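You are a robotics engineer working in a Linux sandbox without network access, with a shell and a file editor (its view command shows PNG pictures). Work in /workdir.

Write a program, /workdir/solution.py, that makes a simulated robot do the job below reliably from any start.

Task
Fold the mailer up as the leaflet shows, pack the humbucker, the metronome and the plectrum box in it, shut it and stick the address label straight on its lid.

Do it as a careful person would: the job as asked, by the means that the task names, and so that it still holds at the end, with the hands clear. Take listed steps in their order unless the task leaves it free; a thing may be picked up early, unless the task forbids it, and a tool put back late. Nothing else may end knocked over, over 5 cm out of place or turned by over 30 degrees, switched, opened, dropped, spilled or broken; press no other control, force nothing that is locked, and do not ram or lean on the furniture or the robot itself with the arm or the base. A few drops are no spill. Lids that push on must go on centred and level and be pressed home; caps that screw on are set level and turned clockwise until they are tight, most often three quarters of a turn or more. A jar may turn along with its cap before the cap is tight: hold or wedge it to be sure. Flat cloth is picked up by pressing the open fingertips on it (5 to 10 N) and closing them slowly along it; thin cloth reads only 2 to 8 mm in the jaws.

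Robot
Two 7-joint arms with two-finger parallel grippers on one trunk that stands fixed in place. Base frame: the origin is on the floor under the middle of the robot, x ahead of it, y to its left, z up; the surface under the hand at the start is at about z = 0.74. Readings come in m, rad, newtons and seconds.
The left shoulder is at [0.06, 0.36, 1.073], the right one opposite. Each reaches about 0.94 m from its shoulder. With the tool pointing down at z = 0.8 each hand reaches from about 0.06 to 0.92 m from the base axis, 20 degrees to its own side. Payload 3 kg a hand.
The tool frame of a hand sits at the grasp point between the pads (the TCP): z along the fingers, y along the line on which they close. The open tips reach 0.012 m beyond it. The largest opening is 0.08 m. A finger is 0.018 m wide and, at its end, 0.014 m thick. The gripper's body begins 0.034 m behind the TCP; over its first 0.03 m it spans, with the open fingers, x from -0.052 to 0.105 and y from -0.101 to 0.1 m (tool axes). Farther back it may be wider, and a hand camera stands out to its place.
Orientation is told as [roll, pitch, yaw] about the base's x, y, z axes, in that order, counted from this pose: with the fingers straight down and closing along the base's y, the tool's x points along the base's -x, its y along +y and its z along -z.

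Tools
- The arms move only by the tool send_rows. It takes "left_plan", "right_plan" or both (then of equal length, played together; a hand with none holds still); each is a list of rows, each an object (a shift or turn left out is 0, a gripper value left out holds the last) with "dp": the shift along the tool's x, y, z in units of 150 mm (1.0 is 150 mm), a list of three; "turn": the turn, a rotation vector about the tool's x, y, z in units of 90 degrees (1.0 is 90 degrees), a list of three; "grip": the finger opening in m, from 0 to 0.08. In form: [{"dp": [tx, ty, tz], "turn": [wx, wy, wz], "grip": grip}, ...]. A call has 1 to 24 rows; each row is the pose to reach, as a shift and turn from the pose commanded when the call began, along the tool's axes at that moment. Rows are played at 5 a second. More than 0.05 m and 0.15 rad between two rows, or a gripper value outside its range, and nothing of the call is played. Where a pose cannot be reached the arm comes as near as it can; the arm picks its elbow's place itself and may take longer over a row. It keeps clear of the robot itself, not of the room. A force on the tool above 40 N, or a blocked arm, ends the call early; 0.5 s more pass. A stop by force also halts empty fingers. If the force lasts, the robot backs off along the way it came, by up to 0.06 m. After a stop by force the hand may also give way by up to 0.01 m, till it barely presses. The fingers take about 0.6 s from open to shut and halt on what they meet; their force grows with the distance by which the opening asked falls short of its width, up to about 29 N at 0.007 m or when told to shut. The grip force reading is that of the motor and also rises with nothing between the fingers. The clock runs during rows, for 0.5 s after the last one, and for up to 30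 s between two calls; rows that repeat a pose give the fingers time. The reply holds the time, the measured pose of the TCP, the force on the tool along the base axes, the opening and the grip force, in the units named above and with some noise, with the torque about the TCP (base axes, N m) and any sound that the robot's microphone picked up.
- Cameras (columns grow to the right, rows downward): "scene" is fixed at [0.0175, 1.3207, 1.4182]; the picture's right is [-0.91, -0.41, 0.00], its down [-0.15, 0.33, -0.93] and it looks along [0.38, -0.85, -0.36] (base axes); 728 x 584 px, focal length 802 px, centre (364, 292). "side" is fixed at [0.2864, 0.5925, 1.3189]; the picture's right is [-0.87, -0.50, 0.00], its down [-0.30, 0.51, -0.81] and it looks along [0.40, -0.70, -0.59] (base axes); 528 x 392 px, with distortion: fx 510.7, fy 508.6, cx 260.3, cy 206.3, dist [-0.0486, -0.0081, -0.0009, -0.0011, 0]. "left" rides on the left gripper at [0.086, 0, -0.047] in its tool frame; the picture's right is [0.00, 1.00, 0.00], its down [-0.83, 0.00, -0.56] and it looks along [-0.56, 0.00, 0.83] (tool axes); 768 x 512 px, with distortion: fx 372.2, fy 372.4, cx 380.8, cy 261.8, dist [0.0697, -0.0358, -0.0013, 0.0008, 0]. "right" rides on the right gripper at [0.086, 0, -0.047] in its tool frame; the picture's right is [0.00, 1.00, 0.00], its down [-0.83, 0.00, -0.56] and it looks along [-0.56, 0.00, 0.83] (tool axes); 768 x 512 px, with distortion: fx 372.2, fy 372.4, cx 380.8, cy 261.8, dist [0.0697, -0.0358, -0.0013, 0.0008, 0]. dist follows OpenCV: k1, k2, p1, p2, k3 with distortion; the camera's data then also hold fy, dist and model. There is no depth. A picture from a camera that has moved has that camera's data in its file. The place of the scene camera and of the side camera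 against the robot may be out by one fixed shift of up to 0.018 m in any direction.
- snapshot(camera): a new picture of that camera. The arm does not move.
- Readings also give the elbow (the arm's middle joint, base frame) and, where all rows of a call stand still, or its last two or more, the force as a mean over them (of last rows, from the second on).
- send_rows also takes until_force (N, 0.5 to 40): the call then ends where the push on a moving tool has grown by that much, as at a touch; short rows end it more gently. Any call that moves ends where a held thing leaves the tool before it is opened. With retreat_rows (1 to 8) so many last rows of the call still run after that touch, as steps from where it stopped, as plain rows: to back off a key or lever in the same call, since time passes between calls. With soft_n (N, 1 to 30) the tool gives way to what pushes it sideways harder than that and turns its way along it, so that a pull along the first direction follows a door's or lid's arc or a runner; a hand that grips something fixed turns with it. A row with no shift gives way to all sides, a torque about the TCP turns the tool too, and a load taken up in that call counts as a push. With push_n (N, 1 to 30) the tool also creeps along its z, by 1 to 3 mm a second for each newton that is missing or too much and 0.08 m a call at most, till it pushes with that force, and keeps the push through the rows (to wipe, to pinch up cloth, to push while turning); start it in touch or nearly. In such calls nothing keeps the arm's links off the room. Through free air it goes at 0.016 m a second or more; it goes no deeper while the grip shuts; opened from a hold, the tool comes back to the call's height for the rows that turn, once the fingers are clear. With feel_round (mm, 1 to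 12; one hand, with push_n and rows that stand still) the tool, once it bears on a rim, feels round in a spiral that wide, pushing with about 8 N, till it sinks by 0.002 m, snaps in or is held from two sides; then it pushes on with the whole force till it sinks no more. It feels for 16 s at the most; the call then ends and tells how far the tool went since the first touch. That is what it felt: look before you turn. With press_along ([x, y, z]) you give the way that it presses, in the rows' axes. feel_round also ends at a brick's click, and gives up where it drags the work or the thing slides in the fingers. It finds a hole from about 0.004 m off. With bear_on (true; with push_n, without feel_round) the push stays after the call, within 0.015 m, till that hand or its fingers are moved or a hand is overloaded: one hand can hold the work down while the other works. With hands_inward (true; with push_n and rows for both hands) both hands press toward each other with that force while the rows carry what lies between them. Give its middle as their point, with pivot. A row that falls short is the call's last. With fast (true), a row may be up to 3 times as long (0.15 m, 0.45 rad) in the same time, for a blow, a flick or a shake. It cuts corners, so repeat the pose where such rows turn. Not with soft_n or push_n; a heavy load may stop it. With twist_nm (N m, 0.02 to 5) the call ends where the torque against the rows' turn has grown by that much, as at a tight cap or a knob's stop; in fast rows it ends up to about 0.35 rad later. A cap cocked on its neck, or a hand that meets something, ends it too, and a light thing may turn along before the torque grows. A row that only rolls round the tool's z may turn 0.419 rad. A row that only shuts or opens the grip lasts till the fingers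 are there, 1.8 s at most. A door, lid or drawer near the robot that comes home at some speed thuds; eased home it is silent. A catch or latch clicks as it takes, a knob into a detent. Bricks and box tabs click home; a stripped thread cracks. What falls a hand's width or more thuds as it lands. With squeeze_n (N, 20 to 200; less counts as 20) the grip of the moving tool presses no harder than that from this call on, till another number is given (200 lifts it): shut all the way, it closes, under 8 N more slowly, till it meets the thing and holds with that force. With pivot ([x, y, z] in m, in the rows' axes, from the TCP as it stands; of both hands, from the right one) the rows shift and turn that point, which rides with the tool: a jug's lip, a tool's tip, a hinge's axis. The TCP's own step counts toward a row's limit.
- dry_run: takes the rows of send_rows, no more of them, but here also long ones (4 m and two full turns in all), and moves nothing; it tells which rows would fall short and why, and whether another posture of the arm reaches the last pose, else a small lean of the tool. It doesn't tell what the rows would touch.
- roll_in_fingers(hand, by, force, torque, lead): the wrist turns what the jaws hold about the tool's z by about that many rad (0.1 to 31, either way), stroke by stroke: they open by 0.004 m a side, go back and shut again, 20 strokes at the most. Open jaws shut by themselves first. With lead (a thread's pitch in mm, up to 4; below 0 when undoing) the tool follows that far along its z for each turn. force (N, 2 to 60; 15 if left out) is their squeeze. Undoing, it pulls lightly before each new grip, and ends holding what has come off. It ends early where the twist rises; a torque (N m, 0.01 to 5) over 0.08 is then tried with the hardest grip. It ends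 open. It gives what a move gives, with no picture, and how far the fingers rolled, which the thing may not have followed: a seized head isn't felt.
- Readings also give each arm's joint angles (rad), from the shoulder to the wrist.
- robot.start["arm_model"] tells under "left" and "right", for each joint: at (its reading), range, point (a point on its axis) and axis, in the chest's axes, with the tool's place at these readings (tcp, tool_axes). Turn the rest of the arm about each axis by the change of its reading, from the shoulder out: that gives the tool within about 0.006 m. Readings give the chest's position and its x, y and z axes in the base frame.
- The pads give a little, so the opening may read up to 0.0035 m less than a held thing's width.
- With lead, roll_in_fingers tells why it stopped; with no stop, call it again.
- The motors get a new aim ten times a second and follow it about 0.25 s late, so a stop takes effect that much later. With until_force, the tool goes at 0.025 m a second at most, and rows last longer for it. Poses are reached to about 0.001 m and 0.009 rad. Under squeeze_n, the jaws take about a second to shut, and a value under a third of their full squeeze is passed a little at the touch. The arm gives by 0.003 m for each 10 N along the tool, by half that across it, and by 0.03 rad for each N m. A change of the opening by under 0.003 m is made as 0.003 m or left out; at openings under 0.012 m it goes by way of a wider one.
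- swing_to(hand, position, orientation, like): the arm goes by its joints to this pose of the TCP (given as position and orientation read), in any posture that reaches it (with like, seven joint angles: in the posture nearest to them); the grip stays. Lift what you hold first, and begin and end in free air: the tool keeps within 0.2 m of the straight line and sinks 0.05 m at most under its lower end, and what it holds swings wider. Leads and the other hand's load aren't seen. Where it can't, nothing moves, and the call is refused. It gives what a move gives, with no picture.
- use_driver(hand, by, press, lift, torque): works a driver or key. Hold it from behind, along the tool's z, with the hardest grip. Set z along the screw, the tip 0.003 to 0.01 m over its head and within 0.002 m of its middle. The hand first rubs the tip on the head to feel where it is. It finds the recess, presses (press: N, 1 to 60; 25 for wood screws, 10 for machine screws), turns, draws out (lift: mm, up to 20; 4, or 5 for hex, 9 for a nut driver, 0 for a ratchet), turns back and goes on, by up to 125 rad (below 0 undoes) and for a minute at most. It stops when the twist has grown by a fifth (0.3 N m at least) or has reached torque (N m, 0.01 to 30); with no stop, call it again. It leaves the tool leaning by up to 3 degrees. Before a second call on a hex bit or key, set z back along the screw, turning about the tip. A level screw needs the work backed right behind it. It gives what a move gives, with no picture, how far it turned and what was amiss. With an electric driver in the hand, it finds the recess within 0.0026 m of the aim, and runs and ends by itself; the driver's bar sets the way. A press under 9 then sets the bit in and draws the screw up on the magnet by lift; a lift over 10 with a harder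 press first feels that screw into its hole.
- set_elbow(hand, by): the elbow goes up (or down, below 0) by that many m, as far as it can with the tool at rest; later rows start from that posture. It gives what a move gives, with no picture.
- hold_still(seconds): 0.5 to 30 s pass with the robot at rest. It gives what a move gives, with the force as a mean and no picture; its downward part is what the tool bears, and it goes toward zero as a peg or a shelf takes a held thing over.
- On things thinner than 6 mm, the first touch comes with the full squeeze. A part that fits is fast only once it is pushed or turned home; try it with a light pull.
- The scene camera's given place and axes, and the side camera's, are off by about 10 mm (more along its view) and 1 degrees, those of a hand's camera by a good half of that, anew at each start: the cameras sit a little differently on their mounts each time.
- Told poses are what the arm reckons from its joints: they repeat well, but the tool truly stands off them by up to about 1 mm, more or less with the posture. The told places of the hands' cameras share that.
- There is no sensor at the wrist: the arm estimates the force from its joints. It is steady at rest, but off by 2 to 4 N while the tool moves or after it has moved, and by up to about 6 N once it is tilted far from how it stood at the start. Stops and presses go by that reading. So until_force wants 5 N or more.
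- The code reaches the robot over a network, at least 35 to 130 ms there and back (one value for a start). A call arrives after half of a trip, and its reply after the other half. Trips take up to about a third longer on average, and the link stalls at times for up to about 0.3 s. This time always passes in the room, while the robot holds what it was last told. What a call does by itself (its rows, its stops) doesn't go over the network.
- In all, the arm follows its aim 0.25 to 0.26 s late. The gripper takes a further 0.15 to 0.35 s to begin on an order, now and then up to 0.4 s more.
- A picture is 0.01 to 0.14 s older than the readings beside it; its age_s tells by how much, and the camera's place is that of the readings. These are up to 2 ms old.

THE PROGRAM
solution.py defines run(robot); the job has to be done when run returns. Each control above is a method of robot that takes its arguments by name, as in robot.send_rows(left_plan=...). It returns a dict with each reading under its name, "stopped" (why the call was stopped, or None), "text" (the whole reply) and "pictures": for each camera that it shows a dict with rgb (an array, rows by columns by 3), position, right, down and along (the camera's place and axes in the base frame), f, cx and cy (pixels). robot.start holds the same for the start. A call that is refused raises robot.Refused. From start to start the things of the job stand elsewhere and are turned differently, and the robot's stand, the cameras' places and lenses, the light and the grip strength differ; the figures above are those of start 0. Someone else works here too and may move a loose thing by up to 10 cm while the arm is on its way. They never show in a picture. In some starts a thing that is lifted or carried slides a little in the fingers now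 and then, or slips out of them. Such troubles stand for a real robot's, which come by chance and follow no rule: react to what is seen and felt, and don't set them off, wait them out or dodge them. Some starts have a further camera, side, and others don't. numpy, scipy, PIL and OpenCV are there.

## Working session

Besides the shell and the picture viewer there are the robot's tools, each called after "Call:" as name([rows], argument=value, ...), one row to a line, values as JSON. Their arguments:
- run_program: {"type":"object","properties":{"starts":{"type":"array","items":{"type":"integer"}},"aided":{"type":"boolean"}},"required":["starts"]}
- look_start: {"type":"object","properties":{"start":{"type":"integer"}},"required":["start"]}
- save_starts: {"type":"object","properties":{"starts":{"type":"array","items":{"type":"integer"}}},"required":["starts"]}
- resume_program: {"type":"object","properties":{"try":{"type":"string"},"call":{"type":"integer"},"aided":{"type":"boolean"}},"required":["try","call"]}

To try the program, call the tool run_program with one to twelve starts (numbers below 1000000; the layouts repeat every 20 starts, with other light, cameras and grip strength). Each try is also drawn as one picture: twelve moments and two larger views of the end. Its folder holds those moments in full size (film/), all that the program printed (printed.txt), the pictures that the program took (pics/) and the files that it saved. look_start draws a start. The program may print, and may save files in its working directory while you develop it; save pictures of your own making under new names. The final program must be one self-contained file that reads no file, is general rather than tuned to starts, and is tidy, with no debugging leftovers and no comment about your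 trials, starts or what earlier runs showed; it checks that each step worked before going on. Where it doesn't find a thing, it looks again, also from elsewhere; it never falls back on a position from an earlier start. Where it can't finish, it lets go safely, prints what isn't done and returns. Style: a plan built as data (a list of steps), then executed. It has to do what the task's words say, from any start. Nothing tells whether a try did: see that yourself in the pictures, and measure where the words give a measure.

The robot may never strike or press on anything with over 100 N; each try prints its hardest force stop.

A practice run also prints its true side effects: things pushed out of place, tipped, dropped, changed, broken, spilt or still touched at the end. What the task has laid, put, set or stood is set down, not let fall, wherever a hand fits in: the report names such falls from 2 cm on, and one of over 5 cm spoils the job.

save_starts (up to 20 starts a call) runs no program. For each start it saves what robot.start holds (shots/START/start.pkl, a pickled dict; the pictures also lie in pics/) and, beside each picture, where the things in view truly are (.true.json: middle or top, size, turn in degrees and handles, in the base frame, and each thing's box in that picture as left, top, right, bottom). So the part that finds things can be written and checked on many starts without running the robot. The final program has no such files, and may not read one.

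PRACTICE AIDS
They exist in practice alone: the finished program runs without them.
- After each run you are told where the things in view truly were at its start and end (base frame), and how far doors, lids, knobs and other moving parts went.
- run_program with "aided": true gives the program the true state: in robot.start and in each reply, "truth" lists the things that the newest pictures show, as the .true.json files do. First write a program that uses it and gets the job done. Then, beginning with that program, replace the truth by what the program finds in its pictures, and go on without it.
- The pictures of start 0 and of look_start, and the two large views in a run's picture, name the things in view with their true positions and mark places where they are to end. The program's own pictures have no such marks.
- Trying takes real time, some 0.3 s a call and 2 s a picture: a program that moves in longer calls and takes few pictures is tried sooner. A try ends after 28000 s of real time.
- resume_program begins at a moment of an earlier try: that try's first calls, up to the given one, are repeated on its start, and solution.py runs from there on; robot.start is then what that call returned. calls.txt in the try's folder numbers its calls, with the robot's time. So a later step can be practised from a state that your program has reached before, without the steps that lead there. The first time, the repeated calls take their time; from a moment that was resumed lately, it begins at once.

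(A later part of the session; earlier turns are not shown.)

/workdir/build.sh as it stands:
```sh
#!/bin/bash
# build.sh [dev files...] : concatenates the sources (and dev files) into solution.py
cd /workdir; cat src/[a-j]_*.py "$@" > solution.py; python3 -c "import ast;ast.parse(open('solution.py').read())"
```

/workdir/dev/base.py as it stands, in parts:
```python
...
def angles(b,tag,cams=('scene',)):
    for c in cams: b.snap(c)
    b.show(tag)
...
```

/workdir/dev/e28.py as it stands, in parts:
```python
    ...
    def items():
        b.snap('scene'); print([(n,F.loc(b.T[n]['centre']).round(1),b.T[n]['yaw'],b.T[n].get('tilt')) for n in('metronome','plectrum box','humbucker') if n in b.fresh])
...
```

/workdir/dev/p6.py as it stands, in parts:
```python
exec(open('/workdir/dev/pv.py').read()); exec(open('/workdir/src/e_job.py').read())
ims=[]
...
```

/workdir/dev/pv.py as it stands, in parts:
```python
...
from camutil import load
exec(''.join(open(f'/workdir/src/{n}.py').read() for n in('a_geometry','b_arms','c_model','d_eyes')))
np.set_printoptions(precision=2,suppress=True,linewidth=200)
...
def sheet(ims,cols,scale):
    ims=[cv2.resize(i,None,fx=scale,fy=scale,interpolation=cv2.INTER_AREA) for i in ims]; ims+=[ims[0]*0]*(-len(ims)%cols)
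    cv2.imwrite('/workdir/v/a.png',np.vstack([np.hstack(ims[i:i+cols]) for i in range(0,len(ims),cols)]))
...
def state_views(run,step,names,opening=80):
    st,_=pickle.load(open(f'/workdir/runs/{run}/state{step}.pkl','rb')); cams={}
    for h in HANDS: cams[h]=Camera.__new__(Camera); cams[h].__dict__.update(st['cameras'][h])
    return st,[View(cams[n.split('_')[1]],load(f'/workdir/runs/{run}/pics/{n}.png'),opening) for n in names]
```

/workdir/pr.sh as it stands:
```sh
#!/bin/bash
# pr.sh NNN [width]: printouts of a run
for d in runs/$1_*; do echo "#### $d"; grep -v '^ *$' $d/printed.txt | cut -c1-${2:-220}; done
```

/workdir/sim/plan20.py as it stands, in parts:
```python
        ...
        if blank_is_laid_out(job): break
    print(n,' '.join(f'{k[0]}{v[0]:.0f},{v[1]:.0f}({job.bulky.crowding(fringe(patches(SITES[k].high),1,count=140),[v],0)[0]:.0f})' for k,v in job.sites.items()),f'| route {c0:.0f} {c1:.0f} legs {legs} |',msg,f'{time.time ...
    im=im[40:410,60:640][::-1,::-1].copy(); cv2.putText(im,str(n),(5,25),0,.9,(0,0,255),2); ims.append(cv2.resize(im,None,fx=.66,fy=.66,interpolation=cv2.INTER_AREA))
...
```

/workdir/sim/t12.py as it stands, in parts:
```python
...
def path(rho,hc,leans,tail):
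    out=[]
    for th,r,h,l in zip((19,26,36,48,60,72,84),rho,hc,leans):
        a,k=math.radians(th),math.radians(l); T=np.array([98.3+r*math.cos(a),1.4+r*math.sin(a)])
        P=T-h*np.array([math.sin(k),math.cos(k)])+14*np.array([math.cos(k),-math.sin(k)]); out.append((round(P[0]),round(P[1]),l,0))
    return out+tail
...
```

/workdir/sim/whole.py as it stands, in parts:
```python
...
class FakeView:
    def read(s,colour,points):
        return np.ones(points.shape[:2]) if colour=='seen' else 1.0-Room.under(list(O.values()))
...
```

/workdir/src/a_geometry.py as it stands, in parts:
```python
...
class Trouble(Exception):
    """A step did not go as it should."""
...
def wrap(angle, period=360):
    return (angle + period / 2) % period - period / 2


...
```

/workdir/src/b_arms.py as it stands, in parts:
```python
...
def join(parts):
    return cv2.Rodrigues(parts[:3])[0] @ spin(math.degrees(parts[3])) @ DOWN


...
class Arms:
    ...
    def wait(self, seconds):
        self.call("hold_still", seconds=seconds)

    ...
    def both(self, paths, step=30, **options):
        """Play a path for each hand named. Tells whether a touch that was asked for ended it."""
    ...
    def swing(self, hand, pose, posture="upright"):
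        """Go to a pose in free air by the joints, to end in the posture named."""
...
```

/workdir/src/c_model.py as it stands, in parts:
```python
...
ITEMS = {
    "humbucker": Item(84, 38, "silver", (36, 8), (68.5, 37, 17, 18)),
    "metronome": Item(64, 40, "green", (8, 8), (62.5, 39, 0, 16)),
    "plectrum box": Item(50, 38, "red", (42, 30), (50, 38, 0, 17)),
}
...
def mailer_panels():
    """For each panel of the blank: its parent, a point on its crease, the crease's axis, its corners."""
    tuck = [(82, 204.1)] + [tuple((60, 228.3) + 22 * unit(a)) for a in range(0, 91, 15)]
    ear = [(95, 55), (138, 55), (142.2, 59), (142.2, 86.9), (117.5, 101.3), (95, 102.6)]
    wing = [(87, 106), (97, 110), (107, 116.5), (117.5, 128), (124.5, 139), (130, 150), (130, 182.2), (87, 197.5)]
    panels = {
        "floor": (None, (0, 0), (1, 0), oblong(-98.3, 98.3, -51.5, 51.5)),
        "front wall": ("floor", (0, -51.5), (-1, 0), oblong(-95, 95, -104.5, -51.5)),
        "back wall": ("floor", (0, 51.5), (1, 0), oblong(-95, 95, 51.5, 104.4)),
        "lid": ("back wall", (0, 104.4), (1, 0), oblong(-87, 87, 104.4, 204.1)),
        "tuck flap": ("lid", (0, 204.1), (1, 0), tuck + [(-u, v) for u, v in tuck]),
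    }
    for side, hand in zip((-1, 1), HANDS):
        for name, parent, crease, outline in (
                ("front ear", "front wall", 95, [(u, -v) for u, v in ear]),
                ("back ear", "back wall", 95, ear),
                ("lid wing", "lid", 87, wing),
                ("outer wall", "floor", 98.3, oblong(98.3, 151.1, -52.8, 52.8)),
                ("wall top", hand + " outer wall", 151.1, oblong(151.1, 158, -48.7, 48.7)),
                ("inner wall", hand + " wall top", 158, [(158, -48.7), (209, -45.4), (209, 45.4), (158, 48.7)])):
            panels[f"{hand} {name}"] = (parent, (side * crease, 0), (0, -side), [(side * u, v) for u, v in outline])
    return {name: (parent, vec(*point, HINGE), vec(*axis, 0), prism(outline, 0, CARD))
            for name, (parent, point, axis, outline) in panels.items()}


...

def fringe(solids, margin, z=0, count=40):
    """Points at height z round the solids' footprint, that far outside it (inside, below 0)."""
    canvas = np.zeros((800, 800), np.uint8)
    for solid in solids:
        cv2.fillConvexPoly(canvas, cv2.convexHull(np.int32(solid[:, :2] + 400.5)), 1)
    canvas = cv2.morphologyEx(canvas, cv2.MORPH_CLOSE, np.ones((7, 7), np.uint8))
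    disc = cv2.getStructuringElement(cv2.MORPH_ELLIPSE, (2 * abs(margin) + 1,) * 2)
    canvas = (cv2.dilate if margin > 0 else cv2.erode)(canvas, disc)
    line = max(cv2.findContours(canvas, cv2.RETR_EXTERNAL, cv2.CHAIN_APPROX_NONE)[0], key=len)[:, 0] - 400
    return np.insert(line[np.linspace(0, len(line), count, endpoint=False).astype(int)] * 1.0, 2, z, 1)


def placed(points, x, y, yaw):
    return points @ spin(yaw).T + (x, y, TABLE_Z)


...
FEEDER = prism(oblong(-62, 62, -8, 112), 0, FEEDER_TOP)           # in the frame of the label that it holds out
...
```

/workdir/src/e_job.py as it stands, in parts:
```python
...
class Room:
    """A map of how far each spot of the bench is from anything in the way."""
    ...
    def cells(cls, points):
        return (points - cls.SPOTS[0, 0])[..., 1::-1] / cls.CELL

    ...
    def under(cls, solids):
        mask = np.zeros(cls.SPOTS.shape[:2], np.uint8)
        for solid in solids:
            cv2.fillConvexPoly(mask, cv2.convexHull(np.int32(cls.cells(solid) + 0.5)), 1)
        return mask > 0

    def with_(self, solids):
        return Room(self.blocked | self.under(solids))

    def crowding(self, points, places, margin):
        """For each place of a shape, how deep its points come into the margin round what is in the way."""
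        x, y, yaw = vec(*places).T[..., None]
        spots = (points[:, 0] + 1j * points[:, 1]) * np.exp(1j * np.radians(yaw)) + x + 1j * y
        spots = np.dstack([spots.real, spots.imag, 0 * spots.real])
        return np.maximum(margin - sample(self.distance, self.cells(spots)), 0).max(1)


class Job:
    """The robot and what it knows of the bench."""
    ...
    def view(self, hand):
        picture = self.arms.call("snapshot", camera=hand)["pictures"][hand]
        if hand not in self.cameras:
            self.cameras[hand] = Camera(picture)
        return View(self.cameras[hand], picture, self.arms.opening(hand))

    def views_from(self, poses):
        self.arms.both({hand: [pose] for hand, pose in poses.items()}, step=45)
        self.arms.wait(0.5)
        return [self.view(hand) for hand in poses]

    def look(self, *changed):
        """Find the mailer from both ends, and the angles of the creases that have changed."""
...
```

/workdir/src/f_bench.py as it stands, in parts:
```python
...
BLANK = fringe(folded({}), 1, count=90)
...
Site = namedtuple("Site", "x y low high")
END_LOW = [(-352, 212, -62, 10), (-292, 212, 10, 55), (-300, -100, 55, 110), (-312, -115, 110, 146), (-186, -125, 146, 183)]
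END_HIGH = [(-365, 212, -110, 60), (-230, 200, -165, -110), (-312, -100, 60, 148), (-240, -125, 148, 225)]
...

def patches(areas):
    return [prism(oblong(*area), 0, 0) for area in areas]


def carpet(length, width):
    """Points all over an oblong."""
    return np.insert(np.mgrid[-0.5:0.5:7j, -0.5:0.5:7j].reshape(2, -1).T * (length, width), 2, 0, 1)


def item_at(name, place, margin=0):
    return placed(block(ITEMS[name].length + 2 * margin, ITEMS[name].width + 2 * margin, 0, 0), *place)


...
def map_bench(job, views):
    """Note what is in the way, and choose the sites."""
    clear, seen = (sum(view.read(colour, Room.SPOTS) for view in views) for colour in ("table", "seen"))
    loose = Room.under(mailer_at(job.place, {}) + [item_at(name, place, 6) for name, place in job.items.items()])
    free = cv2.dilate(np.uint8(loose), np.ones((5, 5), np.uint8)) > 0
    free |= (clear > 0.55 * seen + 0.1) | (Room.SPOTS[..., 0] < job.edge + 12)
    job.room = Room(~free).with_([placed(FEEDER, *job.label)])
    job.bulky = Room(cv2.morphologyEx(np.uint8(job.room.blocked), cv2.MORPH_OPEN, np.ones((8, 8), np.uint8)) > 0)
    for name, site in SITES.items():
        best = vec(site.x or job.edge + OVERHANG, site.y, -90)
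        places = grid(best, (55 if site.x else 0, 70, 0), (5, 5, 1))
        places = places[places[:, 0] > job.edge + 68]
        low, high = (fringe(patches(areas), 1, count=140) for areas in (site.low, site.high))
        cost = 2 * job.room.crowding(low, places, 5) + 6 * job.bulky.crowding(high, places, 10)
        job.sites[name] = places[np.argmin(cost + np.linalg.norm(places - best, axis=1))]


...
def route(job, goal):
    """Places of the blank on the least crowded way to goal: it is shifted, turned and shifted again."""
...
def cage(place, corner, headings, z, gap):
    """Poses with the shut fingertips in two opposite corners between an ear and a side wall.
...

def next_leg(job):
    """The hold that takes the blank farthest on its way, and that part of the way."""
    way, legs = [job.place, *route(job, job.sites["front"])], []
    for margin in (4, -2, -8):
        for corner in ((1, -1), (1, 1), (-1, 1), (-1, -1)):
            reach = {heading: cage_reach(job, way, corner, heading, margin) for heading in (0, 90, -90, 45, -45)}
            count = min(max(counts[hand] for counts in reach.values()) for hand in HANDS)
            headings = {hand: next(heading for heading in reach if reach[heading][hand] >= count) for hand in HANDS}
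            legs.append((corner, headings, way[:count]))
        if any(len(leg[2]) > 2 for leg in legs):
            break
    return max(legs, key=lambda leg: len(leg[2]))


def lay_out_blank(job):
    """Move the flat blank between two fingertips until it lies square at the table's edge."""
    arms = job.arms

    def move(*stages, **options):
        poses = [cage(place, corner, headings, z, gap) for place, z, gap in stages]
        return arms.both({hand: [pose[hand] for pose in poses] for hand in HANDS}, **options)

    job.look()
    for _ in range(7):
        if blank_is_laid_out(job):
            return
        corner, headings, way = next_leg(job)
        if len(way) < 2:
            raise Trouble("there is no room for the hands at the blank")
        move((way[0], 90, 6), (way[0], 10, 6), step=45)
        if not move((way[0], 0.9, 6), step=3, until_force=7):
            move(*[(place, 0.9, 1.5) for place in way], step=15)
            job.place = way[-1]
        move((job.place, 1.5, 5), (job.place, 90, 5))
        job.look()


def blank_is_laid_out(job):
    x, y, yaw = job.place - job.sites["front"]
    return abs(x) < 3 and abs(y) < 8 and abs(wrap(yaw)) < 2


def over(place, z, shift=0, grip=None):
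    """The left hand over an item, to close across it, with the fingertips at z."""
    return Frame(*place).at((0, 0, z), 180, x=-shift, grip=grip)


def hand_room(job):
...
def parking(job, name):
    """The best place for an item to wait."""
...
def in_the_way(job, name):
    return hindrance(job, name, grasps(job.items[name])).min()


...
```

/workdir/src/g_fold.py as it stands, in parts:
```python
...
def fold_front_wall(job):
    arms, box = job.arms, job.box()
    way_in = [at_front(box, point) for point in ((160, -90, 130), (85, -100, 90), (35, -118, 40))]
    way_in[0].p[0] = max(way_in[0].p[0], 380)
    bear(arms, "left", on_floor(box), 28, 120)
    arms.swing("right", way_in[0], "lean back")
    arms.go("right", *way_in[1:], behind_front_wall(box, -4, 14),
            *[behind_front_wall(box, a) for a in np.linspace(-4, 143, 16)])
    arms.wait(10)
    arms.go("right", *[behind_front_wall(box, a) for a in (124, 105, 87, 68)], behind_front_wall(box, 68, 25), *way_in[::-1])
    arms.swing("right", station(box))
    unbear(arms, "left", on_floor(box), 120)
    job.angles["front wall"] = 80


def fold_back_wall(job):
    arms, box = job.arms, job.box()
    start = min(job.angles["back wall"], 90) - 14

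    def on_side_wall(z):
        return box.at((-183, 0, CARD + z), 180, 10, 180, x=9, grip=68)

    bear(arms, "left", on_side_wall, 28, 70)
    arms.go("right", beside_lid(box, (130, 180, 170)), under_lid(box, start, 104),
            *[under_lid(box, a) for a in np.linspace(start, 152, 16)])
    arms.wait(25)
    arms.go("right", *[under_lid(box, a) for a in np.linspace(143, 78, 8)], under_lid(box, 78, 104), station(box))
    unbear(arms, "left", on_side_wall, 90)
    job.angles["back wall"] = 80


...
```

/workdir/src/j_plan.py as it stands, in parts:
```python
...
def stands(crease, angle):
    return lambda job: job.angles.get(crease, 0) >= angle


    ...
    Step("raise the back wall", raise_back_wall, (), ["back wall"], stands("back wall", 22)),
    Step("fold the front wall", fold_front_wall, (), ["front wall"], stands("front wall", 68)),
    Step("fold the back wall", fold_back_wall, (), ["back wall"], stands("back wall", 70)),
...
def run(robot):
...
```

```bash
cd /workdir; python3 - <<'E'
p='src/f_bench.py'; s=open(p).read()
a=s.index("END_LOW = "); b=s.index("def patches")
s=s[:a]+'''END_LOW = [(-352, 105, -62, 10), (-292, 105, 10, 55), (-300, -100, 55, 110), (-312, -115, 110, 146), (-186, -125, 146, 183)]
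END_HIGH = [(-365, 212, -110, 60), (-230, 200, -165, -110), (-312, -100, 60, 148), (-240, -125, 148, 225)]
SITES = {
    "front": Site(None, 40, [(-212, 212, -105, 105), (-130, 205, 105, 270)], [(-298, 212, -105, 105), (-130, 233, 105, 280)]),
    "left": Site(510, 10, END_LOW + [(105, 212, -62, 62)], END_HIGH),
    "right": Site(510, 120, *([(-u1, -u0, v0, v1) for u0, u1, v0, v1 in areas] for areas in (END_LOW, END_HIGH))),
    "packing": Site(510, 60, [(-105, 105, -55, 55)], [(-260, 200, -110, 130)]),
}


'''+s[b:]
s=s.replace('''item_at(name, place, 6) for name, place in job.items.items()])''','''item_at(name, place, 16) for name, place in job.items.items()])''')
s=s.replace('''    job.room = Room(~free).with_([placed(FEEDER, *job.label)])
    job.bulky = Room(cv2.morphologyEx(np.uint8(job.room.blocked), cv2.MORPH_OPEN, np.ones((8, 8), np.uint8)) > 0)
''','''    taken = ~free | Room.under([placed(FEEDER, *job.label)])
    job.room = Room(morph(taken, cv2.MORPH_CLOSE, 15))
    job.bulky = Room(morph(morph(taken, cv2.MORPH_CLOSE, 3), cv2.MORPH_OPEN, 9))
''')
s=s.replace("free = cv2.dilate(np.uint8(loose), np.ones((5, 5), np.uint8)) > 0","free = morph(loose, cv2.MORPH_DILATE, 5)")
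# cage
a=s.index("    job.look()\n    for _ in range(7):"); b=s.index("def over(")
s=s[:a]+'''    job.look()
    goal = job.sites["front"]
    for _ in range(8):
        if blank_is_laid_out(job):
            return
        corner, headings, way = next_leg(job, goal)
        if len(way) < 2:
            raise Trouble("there is no room for the hands at the blank")
        move((way[0], 90, 6), (way[0], 10, 6), (way[0], 3.5, 6), step=45)
        move((way[0], 1.0, 6), step=0.9)
        move(*[(place, 1.0, 0.5) for place in way], step=15)
        job.place = way[-1]
        move((job.place, 1.5, 5), (job.place, 90, 5))
        job.look()
        if np.allclose(way[-1][:2], goal[:2]):
            lag = way[-1] - job.place
            goal = job.sites["front"] + np.clip((*lag[:2], wrap(lag[2])), -4, 4)


def blank_is_laid_out(job):
    x, y, yaw = job.place - job.sites["front"]
    return abs(x) < 3.5 and abs(y) < 8 and abs(wrap(yaw)) < 2.2


'''+s[b:]
s=s.replace('''def next_leg(job):
    """The hold that takes the blank farthest on its way, and that part of the way."""
    way, legs = [job.place, *route(job, job.sites["front"])], []''','''def next_leg(job, goal):
    """The hold that takes the blank farthest on its way, and that part of the way."""
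    way, legs = [job.place, *route(job, goal)], []''')
s=s.replace("    def move(*stages, **options):\n        poses = [cage(place, corner, headings, z, gap) for place, z, gap in stages]\n        return arms.both(","    def move(*stages, **options):\n        poses = [cage(place, corner, headings, z, gap) for place, z, gap in stages]\n        arms.both(")
open(p,'w').write(s)

p='src/c_model.py'; s=open(p).read()
s=s.replace('"floor": (None, (0, 0), (1, 0),','"floor": (None, (0, 51.5), (-1, 0),')
s=s.replace('''def fringe(''','''def morph(mask, operation, size):
    return cv2.morphologyEx(np.uint8(mask), operation, np.ones((size, size), np.uint8)) > 0


def fringe(''')
s=s.replace("    canvas = cv2.morphologyEx(canvas, cv2.MORPH_CLOSE, np.ones((7, 7), np.uint8))\n","    canvas = np.uint8(morph(canvas, cv2.MORPH_CLOSE, 7))\n")
open(p,'w').write(s)

p='src/g_fold.py'; s=open(p).read()
s=s.replace('''    job.angles["front wall"] = 80
''','''    job.angles.update({"front wall": 80, "floor": job.angles["back wall"]})     # the lid's weight rocks it back
''')
s=s.replace('''    job.angles["back wall"] = 80
''','''    job.angles.update({"back wall": 80, "floor": 0})
''')
open(p,'w').write(s)
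p='src/j_plan.py'; s=open(p).read()
s=s.replace('["front wall"], stands("front wall", 68)','["floor", "front wall"], stands("front wall", 68)')
open(p,'w').write(s)

p='src/e_job.py'; s=open(p).read()
s=s.replace('''        self.arms.wait(0.5)
        return [self.view(hand) for hand in poses]''','''        for hand, pose in poses.items():
            if abs(self.arms.reading[hand + "_elbow"][1]) > 0.44:
                self.arms.swing(hand, pose)
        self.arms.wait(0.5)
        return [self.view(hand) for hand in poses]''')
open(p,'w').write(s)
p='sim/plan20.py'; s=open(p).read(); s=s.replace("next_leg(job)","next_leg(job,job.sites['front'])"); open(p,'w').write(s)
E
cat > dev/remap.py <<'E'
"""remap.py run... : redo the map and parking from the survey pictures of runs"""
exec(open('/workdir/dev/pv.py').read()); exec(''.join(open(f'/workdir/src/{n}.py').read() for n in('e_job','f_bench')))
ims=[]
for d in sorted(sum((glob.glob(f'/workdir/runs/{a}*') for a in sys.argv[1:]),[])):
    names=[os.path.basename(f)[:-4] for f in sorted(glob.glob(d+'/pics/*.png')) if '000_' not in f][:8]
    s1,V=state_views(os.path.basename(d),1,names); job=Job.__new__(Job); job.__dict__.update(s1); job.sites={}; map_bench(job,V)
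    im=np.full(s1['room'].shape+(3,),255,np.uint8); im[job.room.blocked]=160; im[job.bulky.blocked]=90; im=cv2.resize(im,None,fx=2,fy=2,interpolation=0)
    def draw(s,c): cv2.polylines(im,[cv2.convexHull(np.int32(Room.cells(s)*2+1))],True,c,1)
    for s in SITES:
        for p in patches(SITES[s].low): draw(placed(p,*job.sites[s]),(170,220,170))
    msg=''
    for name in sorted(ITEMS,key=lambda k:-job.items[k][0]):
        draw(item_at(name,job.items[name]),(200,0,200))
        if in_the_way(job,name)>6: job.items[name]=parking(job,name); draw(item_at(name,job.items[name]),(0,0,255)); msg+=f' {name[:3]} {in_the_way(job,name):.0f} {job.room.crowding(carpet(ITEMS[name].length,40),[job.items[name]],10)[0]:.0f}'
    print(d[-8:],' '.join(f'{k[0]}{v[0]:.0f},{v[1]:.0f}' for k,v in job.sites.items()),msg)
    cv2.polylines(im,[np.int32(Room.cells(placed(BLANK,*s1['place']))*2+1)],True,(0,110,200),1)
    im=im[40:430,30:670][::-1,::-1].copy(); cv2.putText(im,d[-8:],(5,25),0,.9,(0,0,255),2); ims.append(im)
sheet(ims,2 if len(ims)<5 else 4,.7 if len(ims)<5 else .55)
E
python3 dev/remap.py 061
```

```text
1_start1 f525,40 l520,10 r520,120 p520,60  ple 0 0 met 0 0 hum 0 0
_start13 f426,40 l510,10 r510,120 p510,60  ple 0 0 met 0 0 hum 0 0
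1_start5 f326,40 l465,-15 r470,120 p510,60  met 0 0 ple 0 0 hum 0 0
1_start8 f474,40 l510,10 r510,120 p510,60  met 0 0 hum 0 0 ple 0 0
```

View /workdir/v/a.png

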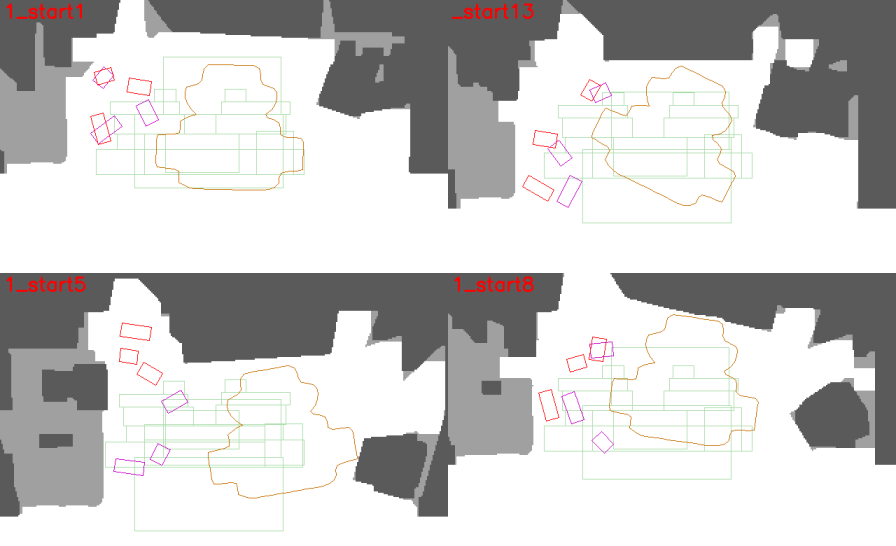

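```bash
cd /workdir; ./build.sh src/x_dev.py
```

```text
(no output)
```

Call:
run_program(starts=[1,5,8,13], aided=true)

```text
start 1: the program ran to its end; ended at 217 s after 126 calls; force stops 0; side effects: none; picture: runs/062_start1/film.png
truly, at the start (base frame, m): mailer middle [0.521, -0.018, 0.741], turned -91.0 degrees; humbucker middle [0.586, 0.333, 0.75], turned 125.0 degrees; mailer inside top [0.525, -0.018, 0.743], turned -91.0 degrees; metronome middle [0.635, 0.217, 0.749], turned 26.0 degrees; plectrum box middle [0.737, 0.342, 0.749], turned 141.0 degrees; address label middle [0.647, -0.33, 0.816], turned -109.0 degrees; power lead middle [0.575, 0.472, 0.742]; power plug middle [0.687, 0.451, 0.745], turned 90.0 degrees; power plug middle [0.687, 0.493, 0.745], turned 90.0 degrees; patch lead middle [0.573, 0.558, 0.743]; patch plug middle [0.694, 0.537, 0.746], turned 90.0 degrees; mailer right back ear middle [0.594, -0.137, 0.741], turned to 0.0 degrees (shut 90.0, open 0.0); mailer right wall top middle [0.517, -0.172, 0.741], turned to 0.0 degrees (shut 90.0, open 0.0); mailer right inner wall middle [0.516, -0.201, 0.741], turned to 0.0 degrees (shut 90.0, open 0.0); mailer right lid wing middle [0.673, -0.128, 0.741], turned to 0.0 degrees (shut 90.0, open 0.0); patch plug middle [0.694, 0.579, 0.746], turned 90.0 degrees
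truly, at the end (base frame, m): mailer middle [0.527, 0.041, 0.742], turned -89.0 degrees; humbucker middle [0.59, 0.349, 0.75], turned -165.0 degrees; mailer inside top [0.531, 0.041, 0.743], turned -89.0 degrees; metronome middle [0.71, 0.24, 0.749], turned -98.0 degrees; plectrum box middle [0.74, 0.341, 0.749], turned 105.0 degrees; address label middle [0.647, -0.33, 0.816], turned -109.0 degrees; mailer left lid wing middle [0.585, 0.148, 0.845], turned to 0.0 degrees (shut 90.0, open 0.0); mailer right lid wing middle [0.588, -0.064, 0.845], turned to 0.0 degrees (shut 90.0, open 0.0); mailer tuck flap middle [0.585, 0.042, 0.917], turned to 1.5 degrees (shut 90.0, open 0.0); mailer right front ear middle [0.473, -0.077, 0.766], turned to 0.4 degrees (shut 90.0, open 0.0); mailer left front ear middle [0.469, 0.157, 0.766], turned to -1.3 degrees (shut 90.0, open 0.0); mailer lid middle [0.586, 0.042, 0.844], turned to 8.9 degrees (shut 90.0, open 0.0); mailer left inner wall middle [0.525, 0.225, 0.742], turned to 0.5 degrees (shut 90.0, open 0.0); mailer right inner wall middle [0.53, -0.143, 0.742], turned to -0.0 degrees (shut 90.0, open 0.0); mailer left wall top middle [0.525, 0.196, 0.742], turned to -0.5 degrees (shut 90.0, open 0.0); mailer right wall top middle [0.53, -0.114, 0.742], turned to 0.6 degrees (shut 90.0, open 0.0)
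truly, parts that move: mailer right back ear turns from 90 (shut) to 0 (open) degrees: 0 at the start, -1 to 0 on the way, -1 at the end; mailer right wall top turns from 90 (shut) to 0 (open) degrees: 0 at the start, 0 to 0.7 on the way, 0.6 at the end; mailer right inner wall turns from 90 (shut) to 0 (open) degrees: 0 at the start, 0 to 0 on the way, -0 at the end; mailer right lid wing turns from 90 (shut) to 0 (open) degrees: 0 at the start, 0 to 0 on the way, 0 at the end; mailer right front ear turns from 90 (shut) to 0 (open) degrees: -0 at the start, -0.1 to 0.4 on the way, 0.4 at the end; mailer left inner wall turns from 90 (shut) to 0 (open) degrees: 0 at the start, 0 to 0.8 on the way, 0.5 at the end; mailer left front ear turns from 90 (shut) to 0 (open) degrees: -0 at the start, -1.4 to 0.3 on the way, -1.3 at the end; mailer right outer wall turns from 90 (shut) to 0 (open) degrees: -0 at the start, -0 to -0 on the way, 0 at the end

start 5: the program ran to its end; ended at 323 s after 187 calls; force stops 3, the hardest at 40 N; side effects: none; picture: runs/062_start5/film.png
truly, at the start (base frame, m): mailer middle [0.435, -0.168, 0.741], turned -80.0 degrees; humbucker middle [0.404, 0.271, 0.75], turned 83.0 degrees; mailer inside top [0.439, -0.167, 0.743], turned -80.0 degrees; metronome middle [0.59, 0.141, 0.749], turned 119.0 degrees; plectrum box middle [0.439, 0.181, 0.749], turned -26.0 degrees; address label middle [0.362, -0.435, 0.816], turned -105.0 degrees; mailer right back ear middle [0.531, -0.27, 0.741], turned to 0.0 degrees (shut 90.0, open 0.0); mailer right lid wing middle [0.606, -0.245, 0.741], turned to 0.0 degrees (shut 90.0, open 0.0); mailer right wall top middle [0.462, -0.321, 0.741], turned to -0.0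 degrees (shut 90.0, open 0.0); mailer right outer wall middle [0.457, -0.291, 0.741], turned to -0.0 degrees (shut 90.0, open 0.0); power plug middle [0.487, 0.351, 0.745], turned 90.0 degrees; mailer right inner wall middle [0.467, -0.349, 0.741], turned to 0.0 degrees (shut 90.0, open 0.0); mailer lid middle [0.587, -0.141, 0.741], turned to -0.0 degrees (shut 90.0, open 0.0); mailer back wall middle [0.512, -0.154, 0.741], turned to -0.0 degrees (shut 90.0, open 0.0); power plug middle [0.487, 0.393, 0.745], turned 90.0 degrees; label feeder middle [0.413, -0.449, 0.777], turned -105.0 degrees
truly, at the end (base frame, m): mailer middle [0.328, 0.043, 0.762], turned -88.0 degrees; humbucker middle [0.799, 0.26, 0.75], turned 105.0 degrees; mailer inside top [0.333, 0.043, 0.762], turned -88.0 degrees; metronome middle [0.669, 0.22, 0.749], turned 60.0 degrees; plectrum box middle [0.729, 0.27, 0.749], turned -98.0 degrees; address label middle [0.362, -0.435, 0.816], turned -105.0 degrees; mailer right front ear middle [0.291, -0.075, 0.806], turned to 0.2 degrees (shut 90.0, open 0.0); mailer left front ear middle [0.282, 0.159, 0.806], turned to -1.2 degrees (shut 90.0, open 0.0); mailer right inner wall middle [0.335, -0.14, 0.762], turned to 0.0 degrees (shut 90.0, open 0.0); mailer left inner wall middle [0.322, 0.227, 0.762], turned to 0.2 degrees (shut 90.0, open 0.0); mailer right wall top middle [0.334, -0.112, 0.762], turned to 0.5 degrees (shut 90.0, open 0.0); mailer left wall top middle [0.323, 0.198, 0.762], turned to -0.3 degrees (shut 90.0, open 0.0); mailer right outer wall middle [0.333, -0.082, 0.762], turned to 0.0 degrees (shut 90.0, open 0.0); mailer left outer wall middle [0.324, 0.168, 0.762], turned to 0.0 degrees (shut 90.0, open 0.0);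 mailer left back ear middle [0.397, 0.163, 0.742], turned to 0.4 degrees (shut 90.0, open 0.0); mailer right back ear middle [0.405, -0.071, 0.742], turned to 0.0 degrees (shut 90.0, open 0.0)
truly, parts that move: mailer right back ear turns from 90 (shut) to 0 (open) degrees: 0 at the start, 0 to 0 on the way, 0 at the end; mailer right lid wing turns from 90 (shut) to 0 (open) degrees: 0 at the start, 0 to 0.1 on the way, 0 at the end; mailer right wall top turns from 90 (shut) to 0 (open) degrees: -0 at the start, -0 to 0.5 on the way, 0.5 at the end; mailer right outer wall turns from 90 (shut) to 0 (open) degrees: -0 at the start, -0 to -0 on the way, 0 at the end; mailer right inner wall turns from 90 (shut) to 0 (open) degrees: 0 at the start, 0 to 0 on the way, 0 at the end; mailer lid turns from 90 (shut) to 0 (open) degrees: -0 at the start, -0.1 to 7.3 on the way, 0.4 at the end; mailer back wall turns from 90 (shut) to 0 (open) degrees: -0 at the start, -0.4 to 23.8 on the way, 22.4 at the end; mailer front wall turns from 90 (shut) to 0 (open) degrees: 0 at the start, -2.9 to 134.9 on the way, 79.7 at the end

start 8: the program ran to its end; ended at 495 s after 282 calls; force stops 1, the hardest at 40 N; side effects: none; picture: runs/062_start8/film.png
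truly, at the start (base frame, m): mailer middle [0.582, -0.035, 0.741], turned -98.0 degrees; humbucker middle [0.574, 0.282, 0.75], turned -160.0 degrees; mailer inside top [0.586, -0.035, 0.743], turned -98.0 degrees; metronome middle [0.74, 0.198, 0.749], turned 95.0 degrees; plectrum box middle [0.475, 0.195, 0.749], turned -135.0 degrees; address label middle [0.493, -0.454, 0.816], turned -56.0 degrees; mailer right inner wall middle [0.555, -0.216, 0.741], turned to 0.0 degrees (shut 90.0, open 0.0); mailer right wall top middle [0.559, -0.188, 0.741], turned to -0.0 degrees (shut 90.0, open 0.0); mailer right outer wall middle [0.564, -0.158, 0.741], turned to -0.0 degrees (shut 90.0, open 0.0); label feeder middle [0.537, -0.424, 0.777], turned -56.0 degrees; mailer right front ear middle [0.489, -0.139, 0.741], turned to -0.0 degrees (shut 90.0, open 0.0); mailer right back ear middle [0.641, -0.162, 0.741], turned to 0.0 degrees (shut 90.0, open 0.0); mailer left inner wall middle [0.608, 0.147, 0.741], turned to 0.0 degrees (shut 90.0, open 0.0); power lead middle [0.525, 0.422, 0.742]; mailer left wall top middle [0.604, 0.119, 0.741], turned to -0.0 degrees (shut 90.0, open 0.0); mailer left front ear middle [0.523, 0.093, 0.741], turned to -0.0 degrees (shut 90.0, open 0.0)
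truly, at the end (base frame, m): mailer middle [0.531, -0.065, 0.741], turned -94.0 degrees; humbucker middle [0.582, 0.351, 0.75], turned -165.0 degrees; mailer inside top [0.534, -0.065, 0.743], turned -94.0 degrees; metronome middle [0.742, 0.21, 0.749], turned 172.0 degrees; plectrum box middle [0.69, 0.267, 0.749], turned 83.0 degrees; address label middle [0.493, -0.454, 0.816], turned -56.0 degrees; mailer tuck flap middle [0.542, -0.066, 0.91], turned to -0.9 degrees (shut 90.0, open 0.0); mailer right lid wing middle [0.559, -0.173, 0.842], turned to 0.1 degrees (shut 90.0, open 0.0); mailer lid middle [0.566, -0.067, 0.842], turned to 21.0 degrees (shut 90.0, open 0.0); mailer right front ear middle [0.472, -0.179, 0.767], turned to 0.1 degrees (shut 90.0, open 0.0); mailer front wall middle [0.479, -0.062, 0.768], turned to 89.9 degrees (shut 90.0, open 0.0); mailer left lid wing middle [0.572, 0.038, 0.842], turned to 0.3 degrees (shut 90.0, open 0.0); mailer right back ear middle [0.575, -0.185, 0.767], turned to -0.8 degrees (shut 90.0, open 0.0); mailer left wall top middle [0.536, 0.03, 0.794], turned to 90.8 degrees (shut 90.0, open 0.0); mailer right outer wall middle [0.523, -0.19, 0.742], turned to 0.1 degrees (shut 90.0, open 0.0); mailer back wall middle [0.582, -0.068, 0.768], turned to 88.8 degrees (shut 90.0, open 0.0)
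truly, parts that move: mailer right inner wall turns from 90 (shut) to 0 (open) degrees: 0 at the start, -0.1 to 1.2 on the way, 1 at the end; mailer right wall top turns from 90 (shut) to 0 (open) degrees: -0 at the start, -0 to 1.4 on the way, 0.4 at the end; mailer right outer wall turns from 90 (shut) to 0 (open) degrees: -0 at the start, -0 to 2.6 on the way, 0.1 at the end; mailer right front ear turns from 90 (shut) to 0 (open) degrees: -0 at the start, -0.1 to 1 on the way, 0.1 at the end; mailer right back ear turns from 90 (shut) to 0 (open) degrees: 0 at the start, -0.9 to 0.1 on the way, -0.8 at the end; mailer left inner wall turns from 90 (shut) to 0 (open) degrees: 0 at the start, -0.1 to 115.5 on the way, 88.4 at the end; mailer left wall top turns from 90 (shut) to 0 (open) degrees: -0 at the start, -0.7 to 95 on the way, 90.8 at the end; mailer left front ear turns from 90 (shut) to 0 (open) degrees: -0 at the start, -1.3 to 150.5 on the way, 89.4 at the end

start 13: the program ran to its end; ended at 256 s after 147 calls; force stops 1, the hardest at 43 N; side effects: none; picture: runs/062_start13/film.png
truly, at the start (base frame, m): mailer middle [0.514, 0.023, 0.741], turned -116.0 degrees; humbucker middle [0.411, 0.292, 0.75], turned -28.0 degrees; mailer inside top [0.518, 0.021, 0.743], turned -116.0 degrees; metronome middle [0.52, 0.319, 0.749], turned -143.0 degrees; plectrum box middle [0.693, 0.203, 0.749], turned -66.0 degrees; address label middle [0.588, -0.298, 0.816], turned -106.0 degrees; label feeder middle [0.639, -0.313, 0.777], turned -106.0 degrees; mailer right lid wing middle [0.606, -0.141, 0.741], turned to 0.0 degrees (shut 90.0, open 0.0); mailer left front ear middle [0.498, 0.162, 0.741], turned to -0.0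 degrees (shut 90.0, open 0.0); mailer left inner wall middle [0.596, 0.188, 0.741], turned to 0.0 degrees (shut 90.0, open 0.0); mailer right back ear middle [0.531, -0.116, 0.741], turned to 0.0 degrees (shut 90.0, open 0.0); mailer left wall top middle [0.583, 0.162, 0.741], turned to -0.0 degrees (shut 90.0, open 0.0); mailer tuck flap middle [0.718, -0.078, 0.741], turned to -0.0 degrees (shut 90.0, open 0.0); mailer lid middle [0.653, -0.045, 0.741], turned to -0.0 degrees (shut 90.0, open 0.0); mailer left outer wall middle [0.57, 0.135, 0.741], turned to -0.0 degrees (shut 90.0, open 0.0); mailer back wall middle [0.584, -0.012, 0.741], turned to -0.0 degrees (shut 90.0, open 0.0)
truly, at the end (base frame, m): mailer middle [0.43, 0.044, 0.742], turned -87.0 degrees; humbucker middle [0.421, 0.378, 0.75], turned -120.0 degrees; mailer inside top [0.434, 0.044, 0.743], turned -87.0 degrees; metronome middle [0.56, 0.36, 0.749], turned 83.0 degrees; plectrum box middle [0.7, 0.23, 0.749], turned -30.0 degrees; address label middle [0.588, -0.298, 0.816], turned -106.0 degrees; mailer left lid wing middle [0.482, 0.154, 0.845], turned to 0.0 degrees (shut 90.0, open 0.0); mailer right lid wing middle [0.495, -0.058, 0.844], turned to 0.1 degrees (shut 90.0, open 0.0); mailer tuck flap middle [0.486, 0.048, 0.917], turned to 1.5 degrees (shut 90.0, open 0.0); mailer right front ear middle [0.381, -0.076, 0.766], turned to -0.3 degrees (shut 90.0, open 0.0); mailer lid middle [0.489, 0.048, 0.844], turned to 10.5 degrees (shut 90.0, open 0.0); mailer left front ear middle [0.367, 0.158, 0.766], turned to -1.3 degrees (shut 90.0, open 0.0); mailer left back ear middle [0.477, 0.164, 0.767], turned to 3.2 degrees (shut 90.0, open 0.0); mailer left inner wall middle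 [0.419, 0.228, 0.742], turned to 0.6 degrees (shut 90.0, open 0.0); mailer right back ear middle [0.493, -0.069, 0.766], turned to -1.2 degrees (shut 90.0, open 0.0); mailer right inner wall middle [0.441, -0.139, 0.742], turned to 0.0 degrees (shut 90.0, open 0.0)
truly, parts that move: mailer right lid wing turns from 90 (shut) to 0 (open) degrees: 0 at the start, 0 to 0.1 on the way, 0.1 at the end; mailer left front ear turns from 90 (shut) to 0 (open) degrees: -0 at the start, -1.3 to 0.1 on the way, -1.3 at the end; mailer left inner wall turns from 90 (shut) to 0 (open) degrees: 0 at the start, 0 to 1.1 on the way, 0.6 at the end; mailer right back ear turns from 90 (shut) to 0 (open) degrees: 0 at the start, -1.2 to 0.6 on the way, -1.2 at the end; mailer left wall top turns from 90 (shut) to 0 (open) degrees: -0 at the start, -0.7 to 1 on the way, -0.3 at the end; mailer tuck flap turns from 90 (shut) to 0 (open) degrees: -0 at the start, -0 to 1.5 on the way, 1.5 at the end; mailer lid turns from 90 (shut) to 0 (open) degrees: -0 at the start, -0.1 to 23.5 on the way, 10.5 at the end; mailer left outer wall turns from 90 (shut) to 0 (open) degrees: -0 at the start, -2.7 to 0.2 on the way, -0.2 at the end
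```

```bash
cd /workdir; sed -i 's/cut -c1/sed "s| (the readings are from after the stop); the commanded pose is now the measured one||" | cut -c1/' pr.sh; ./pr.sh 062 200 | grep -v 'share 0.9\|^   edge\|^   humb'
```

```text
#### runs/062_start1
== 0 find the things (call 0, t 0)
   mailer [521.2 -18.3 -91.4] err [ 0.2 -0.3 -0.4]  | 
== 1 make room (call 16, t 13)
   mailer [521.2 -18.3 -91.4] err [ 0.2 -0.3 -0.4]  | 
== 2 lay out the blank (call 61, t 73)
   mailer [525.7  39.2 -90.2] err [ 0.7 -0.8 -0.2]  | 
== 3 raise the back wall (call 73, t 92)
   mailer [523.4  41.  -89. ] err [ 0.4  0.  -0. ] bw25/24 | 
== 4 fold the front wall (call 88, t 119)
   mailer [527.7  40.1 -88.6] err [-4.3 -0.9  0.4] bw24/23 fw112/80 f24/nan | 
== 5 fold the back wall (call 107, t 163)
   share 0.50
   share 0.43
   share 0.56
   share 0.56
   mailer [527.7  40.1 -88.6] err [ 0.7 -0.9  0.4] bw80/82 fw112/80 f0/nan | l/9
Giving up: the mailer does not look as it should
Not done: fold the back wall, fold and lock the left end, fold and lock the right end, pack the metronome, pack the plectrum box, pack the humbucker, fold the lid's left wing, fold the lid's right win
#### runs/062_start13
== 0 find the things (call 0, t 0)
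   mailer [ 514.9   22.4 -116.5] err [ 0.9 -0.6 -0.5]  | 
== 1 make room (call 16, t 13)
   mailer [ 514.9   22.4 -116.5] err [ 0.9 -0.6 -0.5]  | 
== 2 lay out the blank (call 61, t 76)
   [68] lay_out_blank/move: stopped in row 17 (right hand): the force on the tool passed its limit at 43 N
Trouble while trying to lay out the blank: stopped in row 17 (right hand): the force on the tool passed its limit at 43 N
   share 0.05
   mailer [428.1  40.9 -88.9] err [ 1.1 -1.1  0.1]  | lbe/8
== 3 raise the back wall (call 90, t 127)
   mailer [426.2  44.2 -86.9] err [ 0.2 -0.8  0.1] bw25/24 | lbe/8
== 4 fold the front wall (call 105, t 153)
   mailer [430.3  43.7 -86.3] err [-3.7 -0.3 -0.3] bw25/24 fw119/80 f25/nan | lbe/8
== 5 fold the back wall (call 125, t 197)
   share 0.52
   share 0.31
   share 0.51
   share 0.38
   mailer [430.3  43.7 -86.3] err [ 0.3 -0.3  0.7] bw80/81 fw119/80 f0/nan | lbe/3 l/10
Giving up: the mailer does not look as it should
Not done: fold the back wall, fold and lock the left end, fold and lock the right end, pack the metronome, pack the plectrum box, pack the humbucker, fold the lid's left wing, fold the lid's right win
#### runs/062_start5
== 0 find the things (call 0, t 0)
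   mailer [ 435.1 -168.9  -80.1] err [ 0.1 -0.9 -0.1]  | 
== 1 make room (call 16, t 14)
   mailer [ 435.1 -168.9  -80.1] err [ 0.1 -0.9 -0.1]  | 
== 2 lay out the blank (call 61, t 80)
   mailer [324.5  39.7 -89.6] err [ 0.5 -0.3  0.4]  | 
== 3 raise the back wall (call 89, t 130)
   mailer [320.   42.7 -88. ] err [-0.  -0.3 -0. ] bw24/24 | 
== 4 fold the front wall (call 104, t 157)
   mailer [323.2  42.8 -87.6] err [-3.8 -0.2 -0.6] bw22/23 fw81/80 f23/nan | 
== 5 fold the back wall (call 124, t 205)
   [128] fold_back_wall: stopped in row 22 (right hand): the force on the tool passed its limit at 40 N
Trouble while trying to fold the back wall: stopped in row 22 (right hand): the force on the tool passed its limit at 40 N
   [149] fold_back_wall: stopped in row 22 (right hand): the force on the tool passed its limit at 40 N
Trouble while trying to fold the back wall: stopped in row 22 (right hand): the force on the tool passed its limit at 40 N
   [170] fold_back_wall: stopped in row 22 (right hand): the force on the tool passed its limit at 40 N
Trouble while trying to fold the back wall: stopped in row 22 (right hand): the force on the tool passed its limit at 40 N
   share 0.86
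   mailer [325.2  42.9 -88.1] err [-2.8 -0.1 -0.1] bw16/22 fw85/80 f16/nan | 
Not done: fold the back wall, fold and lock the left end, fold and lock the right end, pack the metronome, pack the plectrum box, pack the humbucker, fold the lid's left wing, fold the lid's right win
#### runs/062_start8
== 0 find the things (call 0, t 0)
   mailer [581.3 -35.  -98.1] err [-0.7 -0.  -0.1]  | 
== 1 make room (call 16, t 14)
   mailer [581.3 -35.  -98.1] err [-0.7 -0.  -0.1]  | 
== 2 lay out the blank (call 61, t 74)
   mailer [471.8  39.5 -91. ] err [-0.2 -0.5  0. ]  | 
== 3 raise the back wall (call 81, t 106)
   mailer [470.6  42.2 -89. ] err [-0.4 -0.8  0. ] bw25/24 | 
== 4 fold the front wall (call 96, t 134)
   mailer [474.9  41.2 -88.4] err [-5.1 -0.8  0.6] bw25/24 fw104/80 f25/nan | 
== 5 fold the back wall (call 115, t 179)
   share 0.49
   share 0.78
   mailer [474.5  41.2 -88.9] err [-0.5 -0.8  0.1] bw87/82 fw82/80 f-1/nan | l/9
== 6 fold and lock the left end (call 130, t 231)
   [189] fold_end/press_home:  heard: click
   share 0.87
   mailer [510.9  10.3 -90.1] err [-0.1  0.3 -0.1] bw92/88 fw94/90 f-1/nan lfe90/89 lbe90/89 low98/90 lwt90/88 liw90/91 | l/6
== 7 fold and lock the right end (call 203, t 361)
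   [207] fold_end/pinch: stopped in row 3 (left hand): the force on the tool passed its limit at 40 N
Trouble while trying to fold and lock the right end: stopped in row 3 (left hand): the force on the tool passed its limit at 40 N
   share 0.63
   share 0.12
   share 0.48
   share 0.16
   share 0.09
   mailer [510.  60. -90.] err [-21. 125.   4.] bw87/89 fw88/90 f-1/nan lfe90/89 lbe89/89 low97/90 lwt90/91 liw90/88 rfe90/0 rbe90/-1 row90/0 rwt90/0 riw90/1 | l/21
Giving up: the mailer does not look as it should
Not done: fold and lock the right end, pack the metronome, pack the plectrum box, pack the humbucker, fold the lid's left wing, fold the lid's right wing, shut the lid, lay the label on the lid, press
```

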